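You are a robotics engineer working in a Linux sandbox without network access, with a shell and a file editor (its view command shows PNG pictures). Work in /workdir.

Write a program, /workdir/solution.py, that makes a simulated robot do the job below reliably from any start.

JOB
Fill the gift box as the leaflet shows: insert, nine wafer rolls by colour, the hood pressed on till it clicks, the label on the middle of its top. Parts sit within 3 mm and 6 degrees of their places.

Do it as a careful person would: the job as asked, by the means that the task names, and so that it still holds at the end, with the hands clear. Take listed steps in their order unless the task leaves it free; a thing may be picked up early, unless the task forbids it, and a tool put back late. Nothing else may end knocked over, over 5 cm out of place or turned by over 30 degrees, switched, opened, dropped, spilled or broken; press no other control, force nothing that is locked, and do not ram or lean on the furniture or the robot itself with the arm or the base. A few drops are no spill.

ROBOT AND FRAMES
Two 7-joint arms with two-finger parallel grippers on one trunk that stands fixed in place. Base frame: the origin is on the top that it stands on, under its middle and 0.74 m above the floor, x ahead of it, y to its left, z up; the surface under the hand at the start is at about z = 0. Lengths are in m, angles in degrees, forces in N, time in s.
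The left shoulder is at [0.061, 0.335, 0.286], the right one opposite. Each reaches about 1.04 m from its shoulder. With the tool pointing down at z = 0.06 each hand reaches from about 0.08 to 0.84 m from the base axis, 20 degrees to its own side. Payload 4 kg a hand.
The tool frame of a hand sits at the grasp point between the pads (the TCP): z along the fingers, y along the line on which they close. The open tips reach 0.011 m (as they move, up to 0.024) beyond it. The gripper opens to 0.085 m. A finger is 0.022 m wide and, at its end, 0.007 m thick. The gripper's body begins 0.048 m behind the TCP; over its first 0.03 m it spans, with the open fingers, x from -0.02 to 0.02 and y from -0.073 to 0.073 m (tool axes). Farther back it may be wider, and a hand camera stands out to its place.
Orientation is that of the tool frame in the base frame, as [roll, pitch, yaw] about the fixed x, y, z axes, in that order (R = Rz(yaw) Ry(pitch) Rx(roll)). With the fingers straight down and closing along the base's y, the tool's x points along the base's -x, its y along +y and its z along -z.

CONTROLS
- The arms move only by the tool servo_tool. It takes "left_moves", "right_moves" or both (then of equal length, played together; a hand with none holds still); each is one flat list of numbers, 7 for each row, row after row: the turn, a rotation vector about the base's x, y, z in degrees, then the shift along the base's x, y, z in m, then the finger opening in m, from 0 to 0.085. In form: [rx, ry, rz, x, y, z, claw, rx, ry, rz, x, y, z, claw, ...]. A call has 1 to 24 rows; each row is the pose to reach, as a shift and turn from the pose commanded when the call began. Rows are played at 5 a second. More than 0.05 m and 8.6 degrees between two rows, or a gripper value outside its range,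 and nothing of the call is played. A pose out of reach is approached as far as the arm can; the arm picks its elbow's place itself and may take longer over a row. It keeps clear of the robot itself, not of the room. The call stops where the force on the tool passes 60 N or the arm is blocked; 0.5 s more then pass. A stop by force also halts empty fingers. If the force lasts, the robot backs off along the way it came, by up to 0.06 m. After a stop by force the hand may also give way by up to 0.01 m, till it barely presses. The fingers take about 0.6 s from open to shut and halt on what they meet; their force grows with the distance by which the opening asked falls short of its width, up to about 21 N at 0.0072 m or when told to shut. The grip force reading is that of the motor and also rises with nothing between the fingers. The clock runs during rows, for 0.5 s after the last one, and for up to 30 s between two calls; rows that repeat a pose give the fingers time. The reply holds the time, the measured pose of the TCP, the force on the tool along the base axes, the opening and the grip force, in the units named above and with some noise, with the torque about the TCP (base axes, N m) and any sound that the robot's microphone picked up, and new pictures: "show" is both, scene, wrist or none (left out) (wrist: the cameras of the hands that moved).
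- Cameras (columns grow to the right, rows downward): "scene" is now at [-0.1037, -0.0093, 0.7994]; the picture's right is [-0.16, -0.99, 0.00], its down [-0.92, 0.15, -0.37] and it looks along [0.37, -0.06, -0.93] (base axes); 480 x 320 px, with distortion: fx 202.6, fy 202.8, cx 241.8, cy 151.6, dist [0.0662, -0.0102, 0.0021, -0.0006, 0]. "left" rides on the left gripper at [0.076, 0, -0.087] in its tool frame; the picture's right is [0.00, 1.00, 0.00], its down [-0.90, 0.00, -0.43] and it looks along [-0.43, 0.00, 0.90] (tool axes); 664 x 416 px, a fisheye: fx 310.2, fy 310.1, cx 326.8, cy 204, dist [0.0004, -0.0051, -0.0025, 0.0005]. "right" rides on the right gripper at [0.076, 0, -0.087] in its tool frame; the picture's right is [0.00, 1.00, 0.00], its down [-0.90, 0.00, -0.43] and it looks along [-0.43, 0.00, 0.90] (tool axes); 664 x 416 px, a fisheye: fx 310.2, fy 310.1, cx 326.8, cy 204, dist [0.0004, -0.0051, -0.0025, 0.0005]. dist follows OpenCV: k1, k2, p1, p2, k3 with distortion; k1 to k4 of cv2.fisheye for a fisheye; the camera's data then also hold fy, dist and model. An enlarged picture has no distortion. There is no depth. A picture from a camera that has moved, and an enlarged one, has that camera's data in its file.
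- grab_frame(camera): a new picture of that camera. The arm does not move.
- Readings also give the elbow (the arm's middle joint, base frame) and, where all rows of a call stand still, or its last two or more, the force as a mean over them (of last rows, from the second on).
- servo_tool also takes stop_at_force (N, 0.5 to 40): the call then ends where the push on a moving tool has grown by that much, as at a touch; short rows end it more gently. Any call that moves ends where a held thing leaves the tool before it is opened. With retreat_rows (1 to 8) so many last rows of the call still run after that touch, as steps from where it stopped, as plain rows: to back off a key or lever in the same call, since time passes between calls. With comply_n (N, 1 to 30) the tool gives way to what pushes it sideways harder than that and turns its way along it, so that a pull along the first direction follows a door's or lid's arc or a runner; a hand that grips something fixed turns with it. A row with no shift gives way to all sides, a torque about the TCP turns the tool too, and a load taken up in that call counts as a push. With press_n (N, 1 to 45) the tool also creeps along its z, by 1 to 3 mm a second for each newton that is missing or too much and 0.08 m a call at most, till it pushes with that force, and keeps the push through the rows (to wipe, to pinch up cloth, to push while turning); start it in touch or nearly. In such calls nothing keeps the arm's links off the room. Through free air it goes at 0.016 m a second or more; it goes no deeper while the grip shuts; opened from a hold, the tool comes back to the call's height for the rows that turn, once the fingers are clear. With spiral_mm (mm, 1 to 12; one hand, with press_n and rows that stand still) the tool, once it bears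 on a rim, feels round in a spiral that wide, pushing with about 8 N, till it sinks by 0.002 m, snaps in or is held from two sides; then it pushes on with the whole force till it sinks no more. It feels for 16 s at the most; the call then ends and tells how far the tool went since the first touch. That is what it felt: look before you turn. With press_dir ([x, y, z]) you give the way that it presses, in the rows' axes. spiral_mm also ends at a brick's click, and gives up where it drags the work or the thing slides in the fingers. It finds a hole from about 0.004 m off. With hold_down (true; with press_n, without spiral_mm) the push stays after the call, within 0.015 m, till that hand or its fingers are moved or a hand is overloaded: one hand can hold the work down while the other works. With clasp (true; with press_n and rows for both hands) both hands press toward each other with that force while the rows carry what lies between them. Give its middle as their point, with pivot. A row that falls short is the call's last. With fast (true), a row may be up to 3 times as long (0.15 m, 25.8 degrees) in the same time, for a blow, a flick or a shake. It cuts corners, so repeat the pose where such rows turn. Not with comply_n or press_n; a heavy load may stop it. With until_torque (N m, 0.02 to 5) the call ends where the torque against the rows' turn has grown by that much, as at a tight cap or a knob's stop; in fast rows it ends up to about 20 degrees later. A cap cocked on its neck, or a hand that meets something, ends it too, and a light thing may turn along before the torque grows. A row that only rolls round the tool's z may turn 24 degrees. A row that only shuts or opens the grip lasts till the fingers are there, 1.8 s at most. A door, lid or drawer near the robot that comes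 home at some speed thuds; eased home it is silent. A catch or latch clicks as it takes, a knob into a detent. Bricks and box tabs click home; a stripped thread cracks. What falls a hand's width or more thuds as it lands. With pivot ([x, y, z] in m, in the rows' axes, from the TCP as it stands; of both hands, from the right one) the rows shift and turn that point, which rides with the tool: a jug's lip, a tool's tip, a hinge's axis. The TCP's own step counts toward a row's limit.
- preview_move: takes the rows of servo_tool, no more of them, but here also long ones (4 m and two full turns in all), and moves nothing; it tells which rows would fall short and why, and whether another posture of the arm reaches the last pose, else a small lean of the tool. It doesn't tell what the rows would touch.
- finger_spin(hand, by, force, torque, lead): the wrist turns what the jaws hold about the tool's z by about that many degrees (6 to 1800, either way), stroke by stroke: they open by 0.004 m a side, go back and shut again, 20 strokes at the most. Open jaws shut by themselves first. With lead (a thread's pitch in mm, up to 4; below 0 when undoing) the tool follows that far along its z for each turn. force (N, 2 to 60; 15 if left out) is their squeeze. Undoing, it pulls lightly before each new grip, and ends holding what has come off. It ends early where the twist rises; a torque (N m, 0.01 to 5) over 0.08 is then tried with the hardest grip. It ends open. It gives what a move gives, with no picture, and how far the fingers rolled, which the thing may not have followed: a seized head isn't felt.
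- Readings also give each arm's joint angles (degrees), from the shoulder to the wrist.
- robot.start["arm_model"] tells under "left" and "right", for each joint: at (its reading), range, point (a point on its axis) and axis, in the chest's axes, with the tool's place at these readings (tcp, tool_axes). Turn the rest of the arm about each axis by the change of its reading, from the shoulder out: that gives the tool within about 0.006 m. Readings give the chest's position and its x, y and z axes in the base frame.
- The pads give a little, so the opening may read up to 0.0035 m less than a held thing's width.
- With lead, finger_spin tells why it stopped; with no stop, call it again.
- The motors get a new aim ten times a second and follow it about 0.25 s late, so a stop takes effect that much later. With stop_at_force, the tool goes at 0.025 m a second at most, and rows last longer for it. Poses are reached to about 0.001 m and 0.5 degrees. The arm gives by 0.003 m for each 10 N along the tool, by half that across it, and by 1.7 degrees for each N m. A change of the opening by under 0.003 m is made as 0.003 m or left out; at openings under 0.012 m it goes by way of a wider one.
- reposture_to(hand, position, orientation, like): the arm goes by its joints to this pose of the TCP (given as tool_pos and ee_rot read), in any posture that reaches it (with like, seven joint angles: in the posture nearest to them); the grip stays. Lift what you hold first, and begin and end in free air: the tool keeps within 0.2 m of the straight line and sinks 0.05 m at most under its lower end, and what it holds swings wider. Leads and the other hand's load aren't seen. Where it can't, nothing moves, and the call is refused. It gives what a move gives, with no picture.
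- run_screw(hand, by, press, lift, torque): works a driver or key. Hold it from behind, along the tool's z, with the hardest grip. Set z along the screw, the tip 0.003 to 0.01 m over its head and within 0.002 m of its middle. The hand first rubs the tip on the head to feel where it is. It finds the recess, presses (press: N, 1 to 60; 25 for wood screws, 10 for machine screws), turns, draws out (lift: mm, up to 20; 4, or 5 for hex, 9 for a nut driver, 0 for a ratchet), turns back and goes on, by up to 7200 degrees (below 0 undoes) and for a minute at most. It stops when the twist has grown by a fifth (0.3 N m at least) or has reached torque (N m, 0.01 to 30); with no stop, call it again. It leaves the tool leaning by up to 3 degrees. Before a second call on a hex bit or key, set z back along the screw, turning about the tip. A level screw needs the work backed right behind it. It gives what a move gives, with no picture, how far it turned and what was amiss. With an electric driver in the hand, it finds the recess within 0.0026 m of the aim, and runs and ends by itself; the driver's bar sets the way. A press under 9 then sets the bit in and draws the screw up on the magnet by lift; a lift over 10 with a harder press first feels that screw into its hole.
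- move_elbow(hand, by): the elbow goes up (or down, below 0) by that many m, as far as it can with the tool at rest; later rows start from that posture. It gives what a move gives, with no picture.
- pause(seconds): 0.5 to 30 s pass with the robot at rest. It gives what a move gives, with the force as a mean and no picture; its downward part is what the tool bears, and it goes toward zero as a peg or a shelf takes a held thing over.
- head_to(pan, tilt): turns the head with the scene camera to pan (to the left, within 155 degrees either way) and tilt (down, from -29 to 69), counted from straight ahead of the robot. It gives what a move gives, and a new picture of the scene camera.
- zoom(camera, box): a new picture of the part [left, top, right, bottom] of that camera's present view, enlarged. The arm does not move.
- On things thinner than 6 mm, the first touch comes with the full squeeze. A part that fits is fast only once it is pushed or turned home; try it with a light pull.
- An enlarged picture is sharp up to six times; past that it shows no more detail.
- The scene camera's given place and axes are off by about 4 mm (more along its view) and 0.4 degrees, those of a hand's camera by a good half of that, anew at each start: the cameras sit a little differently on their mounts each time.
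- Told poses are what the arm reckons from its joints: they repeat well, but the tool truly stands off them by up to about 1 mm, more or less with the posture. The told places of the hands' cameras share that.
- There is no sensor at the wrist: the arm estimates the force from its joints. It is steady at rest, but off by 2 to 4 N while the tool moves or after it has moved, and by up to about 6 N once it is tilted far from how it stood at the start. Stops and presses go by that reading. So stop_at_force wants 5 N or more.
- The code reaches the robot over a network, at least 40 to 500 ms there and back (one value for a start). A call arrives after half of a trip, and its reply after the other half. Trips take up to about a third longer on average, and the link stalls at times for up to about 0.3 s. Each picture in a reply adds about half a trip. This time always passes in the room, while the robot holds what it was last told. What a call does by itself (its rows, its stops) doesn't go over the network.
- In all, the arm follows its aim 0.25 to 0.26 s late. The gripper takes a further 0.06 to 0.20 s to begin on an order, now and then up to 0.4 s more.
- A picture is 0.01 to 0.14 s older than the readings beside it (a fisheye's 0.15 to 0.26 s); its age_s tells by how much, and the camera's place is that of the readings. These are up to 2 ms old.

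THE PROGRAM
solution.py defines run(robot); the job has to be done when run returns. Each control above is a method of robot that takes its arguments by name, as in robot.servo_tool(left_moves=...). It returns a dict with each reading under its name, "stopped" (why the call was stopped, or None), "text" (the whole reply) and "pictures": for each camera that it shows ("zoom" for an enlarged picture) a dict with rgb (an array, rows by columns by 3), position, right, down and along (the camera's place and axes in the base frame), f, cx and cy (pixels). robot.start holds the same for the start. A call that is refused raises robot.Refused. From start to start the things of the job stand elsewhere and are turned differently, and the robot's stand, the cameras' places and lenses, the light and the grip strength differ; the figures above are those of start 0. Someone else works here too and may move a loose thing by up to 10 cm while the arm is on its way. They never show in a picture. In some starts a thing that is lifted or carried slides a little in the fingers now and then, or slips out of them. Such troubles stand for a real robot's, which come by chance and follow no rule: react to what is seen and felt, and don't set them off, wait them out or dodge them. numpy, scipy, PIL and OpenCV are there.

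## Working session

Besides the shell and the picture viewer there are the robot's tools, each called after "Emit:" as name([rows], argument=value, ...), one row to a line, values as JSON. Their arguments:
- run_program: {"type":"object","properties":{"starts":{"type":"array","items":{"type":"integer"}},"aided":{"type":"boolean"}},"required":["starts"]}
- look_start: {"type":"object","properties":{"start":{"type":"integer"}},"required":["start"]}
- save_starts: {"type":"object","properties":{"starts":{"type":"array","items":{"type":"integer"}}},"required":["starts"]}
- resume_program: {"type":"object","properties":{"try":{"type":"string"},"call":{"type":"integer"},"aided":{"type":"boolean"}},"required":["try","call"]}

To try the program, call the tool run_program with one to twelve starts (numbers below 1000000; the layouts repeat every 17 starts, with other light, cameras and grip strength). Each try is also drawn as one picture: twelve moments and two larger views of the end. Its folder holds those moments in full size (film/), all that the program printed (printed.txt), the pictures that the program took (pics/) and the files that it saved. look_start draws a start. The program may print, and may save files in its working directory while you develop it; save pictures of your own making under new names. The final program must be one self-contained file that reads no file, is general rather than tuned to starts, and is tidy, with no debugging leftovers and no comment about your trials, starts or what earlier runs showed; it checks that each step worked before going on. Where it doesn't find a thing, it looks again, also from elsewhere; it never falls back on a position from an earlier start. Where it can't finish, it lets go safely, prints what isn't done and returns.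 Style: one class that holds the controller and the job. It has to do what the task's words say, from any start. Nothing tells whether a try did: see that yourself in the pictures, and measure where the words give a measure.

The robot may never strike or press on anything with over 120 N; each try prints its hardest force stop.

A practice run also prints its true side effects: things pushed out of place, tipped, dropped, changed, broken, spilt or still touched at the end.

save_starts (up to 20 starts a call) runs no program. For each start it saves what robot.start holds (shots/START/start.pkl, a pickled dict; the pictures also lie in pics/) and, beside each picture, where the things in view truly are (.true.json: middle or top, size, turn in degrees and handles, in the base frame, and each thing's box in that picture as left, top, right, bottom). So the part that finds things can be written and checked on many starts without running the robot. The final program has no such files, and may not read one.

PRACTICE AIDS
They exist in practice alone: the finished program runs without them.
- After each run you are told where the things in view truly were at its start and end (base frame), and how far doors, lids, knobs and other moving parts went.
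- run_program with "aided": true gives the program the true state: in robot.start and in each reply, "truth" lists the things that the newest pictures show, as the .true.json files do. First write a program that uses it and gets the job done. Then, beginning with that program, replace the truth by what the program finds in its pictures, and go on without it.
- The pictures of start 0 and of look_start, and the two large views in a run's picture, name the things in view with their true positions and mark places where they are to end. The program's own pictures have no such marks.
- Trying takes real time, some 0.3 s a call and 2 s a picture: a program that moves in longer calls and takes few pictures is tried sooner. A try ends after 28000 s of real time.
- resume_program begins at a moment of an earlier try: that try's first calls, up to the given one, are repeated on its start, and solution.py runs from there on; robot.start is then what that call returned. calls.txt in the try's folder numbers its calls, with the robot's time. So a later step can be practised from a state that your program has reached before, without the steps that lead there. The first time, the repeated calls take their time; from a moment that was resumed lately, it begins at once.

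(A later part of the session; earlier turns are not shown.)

```bash
cd /workdir; ls dev; wc -l dev/parts/*
```

```text
base.py
build.py
col.py
core.py
e1.py
e2.py
e3.py
e4.py
g1.py
g2.py
g3.py
hook.py
lab.sh
mont.py
off.py
p1.py
p2.py
p3.py
p4.py
p5.py
p6.py
parts
parts_v1
rp.py
sim.py
t1.py
t2.py
t3.py
t4.py
t5.py
vis.py
  139 dev/parts/a_head.py
  309 dev/parts/b_motion.py
  284 dev/parts/c_vision.py
  668 dev/parts/d_job.py
 1400 total
```

```bash
cd /workdir; cat dev/parts/a_head.py dev/parts/b_motion.py
```

```text
"""Fill the wafer gift box: insert, nine rolls, hood, label.

The head camera finds the things, and each hand's own camera measures them again from close by.
Poses are 4 x 4 matrices in the base frame; a thing's origin is the middle of its underside.
"""
from contextlib import suppress
from itertools import product
from types import SimpleNamespace

import cv2
import numpy as np
from numpy.linalg import inv, norm
from scipy.ndimage import gaussian_filter1d
from scipy.optimize import least_squares
from scipy.spatial.transform import Rotation

HANDS = ('left', 'right')
OTHER = {'left': 'right', 'right': 'left'}

# The parts: length, width and height.
SIZE = {'base': (0.173, 0.060, 0.020), 'insert': (0.160, 0.0472, 0.030), 'hood': (0.173, 0.060, 0.086),
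        'rack': (0.160, 0.150, 0.030), 'block': (0.070, 0.060, 0.046), 'leaflet': (0.420, 0.190, 0.265)}
SEAT = {'insert': 0.004, 'hood': 0.010}          # heights at which these rest on the base
ROLL_RADIUS, ROLL_BORE, ROLL_LENGTH, ROLL_TOP = 0.0072, 0.0041, 0.085, 0.090
HOLE_RADIUS, LABEL_RADIUS = 0.0088, 0.024
HOLES = np.array([(0.016 * (i - 4), 0.0118 if i % 2 else -0.0118) for i in range(9)])
SLOTS = np.array(list(product((-0.052, 0, 0.052), (-0.05, 0, 0.05))))
LABEL_ON_BLOCK = (0, -0.025, 0.0463)

# The leaflet's steps 3 to 5: the holes, counted along the insert, that each colour goes into.
FILLING = {'pink': (0, 3, 5, 8), 'chocolate': (2, 6), 'green': (1, 4, 7)}

ROLL_SHOWS = 0.0555                              # a seated roll stands so high above the insert
SQUEEZE = 0.003                                  # the opening asked lies so far under a part's width
LABEL_TILT = 20                                  # the held label meets the hood at this angle
SURE = {'base': 0.55, 'insert': 0.5, 'hood': 0.35, 'rack': 0.6, 'block': 0.55}   # least scores of a find

OPEN = 0.085
DOWN = np.diag([-1.0, 1.0, -1.0, 1.0])           # fingers down, closing along y, the camera toward -x
FINGERS = 72                                     # so many of a hand's balls stand for its fingers
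CEILING = 0.10                                   # nothing on the table but the leaflet is higher
PARK = {'left': ((0.27, 0.51, 0.36), 220), 'right': ((0.32, -0.34, 0.40), 180)}

# Weights on a picture's three tones (red, yellow, light).
WARM, LIGHT, BLUE = np.array([1, 1, 0]), np.array([0, 0, 1]), np.array([-1 / 3, -2 / 3, 1])
HUE = {'pink': np.array([1, -0.3, 0]), 'chocolate': np.array([1.3, 0.3, 0]), 'green': np.array([-0.7, 0.7, 0])}


def frame(position=(0, 0, 0), yaw=0.0, pitch=0.0, roll=0.0):
    pose = np.eye(4)
    pose[:3, :3] = Rotation.from_euler('xyz', [roll, pitch, yaw], degrees=True).as_matrix()
    pose[:3, 3] = position
    return pose


def twist(six):
    """The pose with this shift and rotation vector (radians)."""
    pose = np.eye(4)
    pose[:3, :3] = cv2.Rodrigues(np.array(six[3:], float))[0]
    pose[:3, 3] = six[:3]
    return pose


def carry(pose, points):
    return np.asarray(points, float) @ pose[:3, :3].T + pose[:3, 3]


def shifted(pose, by):
    return twist([*by, 0, 0, 0]) @ pose


def raised(pose, by):
    return shifted(pose, (0, 0, by))


def yaw_of(pose):
    return np.degrees(np.arctan2(pose[1, 0], pose[0, 0]))


def apart(a, b):
    """Distance (m) and angle (degrees) between two poses."""
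    cosine = (np.trace(a[:3, :3].T @ b[:3, :3]) - 1) / 2
    return norm(a[:3, 3] - b[:3, 3]), np.degrees(np.arccos(np.clip(cosine, -1, 1)))


def blend(a, b, share):
    """The pose part of the way from a to b."""
    turn = cv2.Rodrigues(b[:3, :3] @ a[:3, :3].T)[0].ravel()
    pose = twist([0, 0, 0, *(share * turn)]) @ a
    pose[:3, 3] = a[:3, 3] + share * (b[:3, 3] - a[:3, 3])
    return pose


def chain(start, end, radius, count):
    """A row of balls (x, y, z, radius)."""
    share = np.arange(count)[:, None] / (count - 1)
    return np.array([*start, radius]) * (1 - share) + np.array([*end, radius]) * share


def moved(pose, balls):
    return np.c_[carry(pose, balls[:, :3]), balls[:, 3]]


def clearance(balls, pose, half):
    """The least distance between these balls and a box with this middle and these half sizes."""
    beyond = abs((balls[:, :3] - pose[:3, 3]) @ pose[:3, :3]) - half
    return (norm(np.maximum(beyond, 0), axis=1) + np.minimum(beyond.max(1), 0) - balls[:, 3]).min()


def ramp(values, low, high):
    return np.clip((values - low) / (high - low), 0, 1)


def arc(centre, radius, start=0.0, end=345.0, count=24):
    """Points and tangents of a level arc."""
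    angle = np.radians(np.linspace(start, end, count))
    x, y = np.cos(angle), np.sin(angle)
    return np.c_[x, y, 0 * x] * radius + centre, np.c_[-y, x, 0 * x] * np.sign(end - start)


def line(start, end, count):
    """Points and tangents of a straight edge."""
    way = np.subtract(end, start, dtype=float)
    return np.linspace(start, end, count), np.tile(way / norm(way), (count, 1))


def sides(length, width, profile, eye, sense=1):
    """The four outermost (sense -1: innermost) edges, seen from eye, of sides through (inset, height)."""
    profile, edges = np.array(profile), []
    for out, half, run in (((1, 0), length, width), ((0, 1), width, length),
                           ((-1, 0), length, width), ((0, -1), width, length)):
        reach = half / 2 - profile[:, 0]
        best = np.argmax(sense * (reach - eye[:2] @ out) / (eye[2] - profile[:, 1]))
        middle = np.array([*np.multiply(out, reach[best]), profile[best, 1]])
        way = np.array([-out[1], out[0], 0]) * sense * (run / 2 - 0.005)
        edges.append(line(middle - way, middle + way, int(8 + 130 * run)))
    return edges


class GiftBox:
    """The controller and the job. A step that can't go on raises RuntimeError."""

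    def __init__(self, robot):
        self.robot = robot
        self.reading = dict(robot.start)
        self.lens = dict(robot.start['pictures'])
        self.mount = {hand: inv(self.tool(hand)) @ self.camera_pose(self.lens[hand]) for hand in HANDS}
        self.trim = {camera: np.eye(4) for camera in self.lens}
        self.table_tone = {}
        self.arm = {hand: self.straighten(robot.start['arm_model'][hand]) for hand in HANDS}
        self.claw = {hand: min(self.reading[hand + '_finger_gap'], OPEN) for hand in HANDS}
        self.aim = {hand: self.tool(hand)[:3, 3] for hand in HANDS}
        self.load = {hand: np.zeros((0, 4)) for hand in HANDS}
        self.held = dict.fromkeys(HANDS)
        self.clicked = False
        self.at = {}
        self.calibrated = set()
        self.done = []
        self.filled = set()
        self.stock = []

    # ------------------------------------------------------------------ the arms' geometry

    def tool(self, hand):
        roll, pitch, yaw = self.reading[hand + '_ee_rot']
        return frame(self.reading[hand + '_tool_pos'], yaw, pitch, roll)

    def joints(self, hand):
        return np.array(self.reading[hand + '_joint angles'], float)

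    def straighten(self, model):
        """The arm's points, axes and tool with every joint at zero, when it stands straight up."""
        points = np.array([*model['point'], model['tcp']]) + self.reading['chest position']
        axes, tool = np.array(model['axis'], float), np.array(model['tool_axes']).T
        axes /= norm(axes, axis=1, keepdims=True)
        for i in range(6, -1, -1):
            turn = cv2.Rodrigues(-np.radians(model['at'][i]) * axes[i])[0]
            points[i + 1:] = (points[i + 1:] - points[i]) @ turn.T + points[i]
            axes[i + 1:], tool = axes[i + 1:] @ turn.T, turn @ tool
        return SimpleNamespace(points=points, axes=axes, tool=Rotation.from_matrix(tool).as_matrix(),
                               limits=np.array(model['range']), shoulder=np.r_[points[0, :2], points[1, 2]])

    def forward(self, hand, joints):
        """The elbow's place and the tool's pose at these joint angles."""
        arm = self.arm[hand]
        points, tool = arm.points.copy(), np.eye(4)
        tool[:3, :3] = arm.tool
        for i in range(6, -1, -1):
            turn = cv2.Rodrigues(np.radians(joints[i]) * arm.axes[i])[0]
            points[i + 1:] = (points[i + 1:] - points[i]) @ turn.T + points[i]
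            tool[:3, :3] = turn @ tool[:3, :3]
        tool[:3, 3] = points[7]
        return points[3], tool

    def inverse(self, hand, pose):
        """Joint angles for a pose, with the elbow straight above the line from shoulder to wrist."""
        arm = self.arm[hand]
        upper, fore, wrist = np.diff(arm.points[1::2, 2])
        aside = arm.points[5, 1] - arm.points[0, 1]
        x, y, z = pose[:3, 3] - wrist * pose[:3, 2] - arm.shoulder
        out = np.sqrt(max(x * x + y * y - aside * aside, 1e-9))
        cosine = (out * out + z * z - upper * upper - fore * fore) / (2 * upper * fore)
        if abs(cosine) > 0.96 or out < 0.06:
            return []
        swing, bend = np.arctan2(y, x) - np.arctan2(aside, out), np.arccos(cosine)
        lean = np.arctan2(out, z) - np.arctan2(fore * np.sin(bend), upper + fore * cosine)
        rest = frame(yaw=np.degrees(swing), pitch=np.degrees(lean + bend))[:3, :3].T @ pose[:3, :3] @ arm.tool.T
        a, b, c = np.arctan2(rest[1, 2], rest[0, 2]), np.arccos(np.clip(rest[2, 2], -1, 1)), np.arctan2(rest[2, 1], -rest[2, 0])
        answers = [(np.degrees([swing, lean, 0, bend, *twists]) * np.round(arm.axes.sum(1)) + 180) % 360 - 180
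                   for twists in ((a, b, c), (a + np.pi, -b, c + np.pi))]
        margin = np.array([20, 5, 0, 3, 10, 4, 4])
        return [q for q in answers if (q > arm.limits[:, 0] + margin).all() and (q < arm.limits[:, 1] - margin).all()]

    def tip(self, claw):
        """How far the finger tips reach beyond the TCP at this opening."""
        return np.interp(claw, (0.016, 0.047, 0.06, OPEN), (0.024, 0.0213, 0.019, 0.011))

    def pinch(self, place, yaw, lean, claw):
        """The tool pose with the finger tips at a place, the wrist leaning toward the camera's side."""
        return place @ frame(yaw=yaw, pitch=-lean) @ DOWN @ frame((0, 0, -self.tip(claw)))

    def hand_balls(self, claw):
        """Balls that cover the hand in the tool frame: first the fingers, then links, body, camera and wrist."""
        tip, half = self.tip(claw), claw / 2
        knuckle = np.array([np.interp(claw, (0, 0.047, OPEN), (0.0555, 0.0615, 0.062)), -0.064 - 0.28 * claw])
        fingers, links = [], []
        for side in (-1, 1):
            for x in (-1, 0, 1):
                fingers += [chain((0.007 * x, side * (half + 0.004), tip - 0.003), (0.007 * x, side * (half + 0.004), tip - 0.036), 0.0042, 7),
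                            chain((0.004 * x, side * (half + 0.008), tip - 0.012), (0.004 * x, side * (half + 0.008), tip - 0.045), 0.006, 5)]
            for x in (-0.008, 0.008):
                joint = (x, side * (half + 0.026), tip - 0.049)
                links += [chain(joint, (x, side * knuckle[0], knuckle[1]), 0.0075, 6),
                          chain((1.4 * x, side * (half + 0.009), tip - 0.045), (1.4 * x, side * 0.013, -0.08), 0.008, 5)]
        body = [(0, 0, -0.075, 0.03), (0, 0, -0.1, 0.042), (0, 0, -0.13, 0.042), (0.076, 0, -0.098, 0.021),
                (0.05, 0, -0.113, 0.015), (-0.042, 0, -0.102, 0.027), (0.052, -0.025, -0.153, 0.026), (0.052, 0.025, -0.153, 0.026)]
        return np.concatenate(fingers + links + [body, chain((0, 0, -0.17), (0, 0, -0.31), 0.047, 4)])

    def arm_balls(self, hand, joints, claw):
        """Balls that cover the load, the hand and the arm, in that order."""
        elbow, tool = self.forward(hand, joints)
        shoulder = self.arm[hand].shoulder
        return np.r_[moved(tool, np.r_[self.load[hand], self.hand_balls(claw)]),
                     chain(carry(tool, (0, 0, -0.31)), elbow, 0.05, 6),
                     chain(elbow, 0.6 * shoulder + 0.4 * elbow, 0.055, 5)]

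    def obstacles(self):
        """Boxes to keep clear of: the pose of each one's middle, and its half sizes."""
        boxes = {'table': (frame((0, 0, -1)), (3, 3, 1)), 'mast': (frame((-0.02, 0, 0)), (0.06, 0.035, 0.9))}
        for hand, yaw in product(HANDS, (0, 45, 90, 135)):
            boxes[hand, yaw] = (frame(self.arm[hand].shoulder * (1, 1, 0), yaw), (0.047, 0.0195, 0.33))
        for name in ('base', 'insert', 'hood', 'rack', 'block'):
            if name in self.at:
                boxes[name] = (self.at[name], np.multiply(SIZE[name], (0.5, 0.5, 1)))
        if any(self.stock):
            boxes['stock'] = (self.at['rack'], (0.061, 0.061, ROLL_TOP))
        if self.filled:
            boxes['filling'] = (self.at['base'], (0.075, 0.023, ROLL_TOP))
        if 'leaflet' in self.at:
            slope = self.at['leaflet'] @ frame((0, -0.095, 0), roll=-22) @ frame((0, 0.04, 0))
            boxes['leaflet'] = (slope, (0.215, 0.04, 0.3))
            boxes['shelf'] = (self.at['leaflet'] @ frame((0, 0.35, 1.2)), (2, 0.48, 0.48))
        else:
            boxes['leaflet'] = (frame((0.9, 0, 0)), (0.5, 1, SIZE['leaflet'][2]))
        # The room's side wall isn't measured, so the arms stay near the things and their own stands.
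        edge = min([-0.49] + [pose[1, 3] - 0.3 for name, pose in self.at.items() if name == 'rack'])
        boxes['wall'] = (frame((0, edge - 1, 0)), (3, 1, 3))
        return boxes

    def gaps(self, hand, joints, claw, touch=(), rival=None):
        """The arm's distance from each obstacle and from the other arm. Fingers and load may touch some."""
        balls, near = self.arm_balls(hand, joints, claw), len(self.load[hand]) + FINGERS
        gaps = [clearance(balls[near:] if name in touch else balls, *box) for name, box in self.obstacles().items()]
        other = OTHER[hand]
        rival = self.arm_balls(other, self.joints(other), self.claw[other]) if rival is None else rival
        far = rival[len(self.load[other])::2]
        between = norm(balls[:, None, :3] - far[:, :3], axis=2) - balls[:, 3:] - far[:, 3]
        return np.array(gaps + [between.min()])

    def posture(self, hand, pose, claw, touch=(), rival=None):
        """The best joint angles for a pose, after a cost that grows as reach and room get tight."""
        best = (np.inf, None)
        for joints in self.inverse(hand, pose):
            gaps = self.gaps(hand, joints, claw, touch, rival)
            cost = 40 * (ramp(gaps, 0.04, 0) ** 2).sum() + 1000 * (gaps < 0.002).sum() + 0.04 * abs(joints[4]) \
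                + 0.5 * max(0, 25 - abs(joints[5])) + 0.5 * max(0, 45 - joints[3]) + 0.5 * max(0, joints[3] - 136) \
                + 0.3 * max(0, abs(joints[6]) - 160)
            if cost < best[0]:
                best = (cost, joints)
        return best

    def aloft(self, hand, pose, claw):
        """The pose, raised till hand and load pass over everything on the table."""
        balls = moved(pose, np.r_[self.load[hand], self.hand_balls(claw)])
        return raised(pose, max(0, CEILING + 0.025 - (balls[:, 2] - balls[:, 3]).min()))

    def effort(self, hand, pose, claw, touch=(), rival=None, rise=0.12):
        """The cost of working at a pose that is approached from straight above."""
        cost, joints = self.posture(hand, pose, claw, touch, rival)
        if joints is None:
            return np.inf
        above = [q for q in self.inverse(hand, raised(pose, rise)) if abs(q - joints).max() < 70]
        return cost + (0 if above else np.inf)

    # ------------------------------------------------------------------ moving

    def call(self, control, **arguments):
        reply = getattr(self.robot, control)(**arguments)
        self.reading.update(reply)
        self.clicked |= any(text.startswith('heard') and ('snap' in text or 'click' in text)
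                            for text in reply['text'].splitlines())
        return reply

    def commanded(self, hand):
        """The pose from which the robot counts the next rows."""
        pose = self.tool(hand)
        pose[:3, 3] = self.aim[hand]
        return pose

    def move(self, hand, *poses, claw=None, step=0.035, rest=2, **options):
        """Take the tool through poses in straight lines. Returns why it stopped short, or None."""
        self.claw[hand] = self.claw[hand] if claw is None else claw
        path = [self.commanded(hand)]
        for pose in poses:
            distance, angle = apart(path[-1], pose)
            count = int(max(distance / step, angle / 7)) + 1
            path += [blend(path[-1], pose, (i + 1) / count) for i in range(count)]
        path += [path[-1]] * rest
        for first in range(0, len(path) - 1, 24):
            start, rows = path[first], []
            for pose in path[first + 1:first + 25]:
                rows += [*Rotation.from_matrix(pose[:3, :3] @ start[:3, :3].T).as_rotvec(degrees=True),
                         *(pose[:3, 3] - start[:3, 3]), self.claw[hand]]
            reply = self.call('servo_tool', **{hand + '_moves': [float(v) for v in rows]}, **options)
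            if reply['stopped']:
                break
        astray = reply['stopped'] or 'press_n' in options or apart(path[-1], self.tool(hand))[0] > 0.0012
        self.aim[hand] = (self.tool(hand) if astray else path[-1])[:3, 3]
        return reply['stopped']

    def glide(self, hand, *poses, **options):
        """A move through free air, which has to arrive."""
        stopped = self.move(hand, *poses, **options)
        if stopped or (poses and apart(self.tool(hand), poses[-1])[0] > 0.006):
            raise RuntimeError(f'the {hand} hand did not get through: {stopped or "out of reach"}')

    def grip(self, hand, claw):
        self.move(hand, claw=claw, rest=5)

    def press(self, hand, spot, force):
        """Press straight down with the shut fingers, and come away again. Returns how far below spot they got."""
        self.glide(hand, raised(spot, 0.004), step=0.01)
        self.move(hand, rest=8, press_n=force, press_dir=[0, 0, -1])
        depth = spot[2, 3] - self.tool(hand)[2, 3]
        self.move(hand, raised(self.tool(hand), 0.008 + 0.0007 * force), step=0.005, rest=1)
        return depth

    def rise(self, hand):
        high = self.aloft(hand, self.tool(hand), self.claw[hand])
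        if apart(high, self.tool(hand))[0] > 0.004:
            self.glide(hand, high, step=0.025, rest=0)

    def swing(self, hand, pose, joints, splits=2):
        """Go by the joints to a pose, in halves if the robot refuses the whole way."""
        angles = Rotation.from_matrix(pose[:3, :3]).as_euler('xyz', degrees=True)
        try:
            reply = self.call('reposture_to', hand=hand, position=pose[:3, 3].tolist(),
                              orientation=angles.tolist(), like=joints.tolist())
        except self.robot.Refused as refusal:
            if not splits:
                raise RuntimeError(f'the {hand} arm finds no way: {refusal}') from refusal
            halfway = (self.joints(hand) + joints) / 2
            self.swing(hand, self.forward(hand, halfway)[1], halfway, splits - 1)
            return self.swing(hand, pose, joints, splits - 1)
        self.aim[hand] = (self.tool(hand) if reply['stopped'] else pose)[:3, 3]
        if reply['stopped']:
            raise RuntimeError(f'the {hand} arm was stopped: {reply["stopped"]}')

    def headroom(self, hand, route, least):
        """The least room on a way through these joint angles; what is near at its start may stay so."""
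        room, grace = np.inf, np.maximum(0.02 - self.gaps(hand, route[0], self.claw[hand]), 0)
        for start, end in zip(route, route[1:]):
            for joints in np.linspace(start, end, int(abs(end - start).max() / 8) + 3)[1:]:
                balls = self.arm_balls(hand, joints, self.claw[hand])
                room = min(room, (self.gaps(hand, joints, self.claw[hand]) + grace).min(),
                           (balls[:, 2] - balls[:, 3]).min() - CEILING + 0.01)
                if room < least:
                    return room
        return room

    def routes(self, hand, pose, like):
        """Ways to a pose as lists of stops (pose, joint angles): the direct one first, then detours."""
        def stop_at(place, near):
            answers = self.inverse(hand, place)
            return (place, min(answers, key=lambda q: abs(q - near).sum())) if answers else None

        here, now, goal = self.tool(hand), self.joints(hand), stop_at(pose, like)
        if goal is None:
            raise RuntimeError(f'the {hand} arm does not reach')
        yield [goal]
        for by in (0.05, 0.12, 0.22):
            yield [stop_at(raised(here, by), now), stop_at(raised(pose, by), like), goal]
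        for share, turn in product((0.5, 0.2, 0.8), (0, 90, -90)):
            middle = now + share * (goal[1] - now)
            middle[1:] = 0, 0, 85, 0, 90, np.clip(middle[6] + turn, -170, 170)
            yield [(self.forward(hand, middle)[1], middle), goal]
        chance = np.random.default_rng(0)
        for _ in range(200):
            middle = now + chance.uniform(0, 1, 7) * (goal[1] - now) + chance.normal(0, (25, 15, 0, 15, 10, 10, 0))
            place = self.forward(hand, middle)[1]
            if place[2, 3] < 0.55:
                yield [stop_at(place, middle), goal]

    def travel(self, hand, pose, like):
        """Go by the joints to a pose high over the table, by a detour where the direct way is tight."""
        best = (0, None)
        for route in filter(all, self.routes(hand, pose, like)):
            room = self.headroom(hand, [self.joints(hand)] + [joints for _, joints in route], best[0] + 0.003)
            if room > best[0] + 0.003:
                best = (room, route)
            if best[0] > 0.015:
                break
        if best[1] is None:
            raise RuntimeError(f'the {hand} arm has no free way')
        for place, joints in best[1]:
            self.swing(hand, place, joints)

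    def go(self, hand, pose, claw=None, touch=()):
        """Up, over and down to a pose."""
        claw = self.claw[hand] if claw is None else claw
        joints = self.posture(hand, pose, claw, touch)[1]
        if joints is None:
            raise RuntimeError(f'the {hand} arm does not reach')
        self.rise(hand)
        if abs(claw - self.claw[hand]) > 0.003:
            self.move(hand, claw=claw, rest=1)
        self.travel(hand, self.aloft(hand, pose, claw), joints)
        self.glide(hand, pose, step=0.025)

    def parked(self, hand):
        """Balls that cover the arm in its parking place."""
        return self.arm_balls(hand, self.inverse(hand, frame(*PARK[hand]) @ DOWN)[0], OPEN)

    def park(self, hand):
        pose = frame(*PARK[hand]) @ DOWN
        if apart(self.tool(hand), pose)[0] > 0.02:
            self.go(hand, pose)
```

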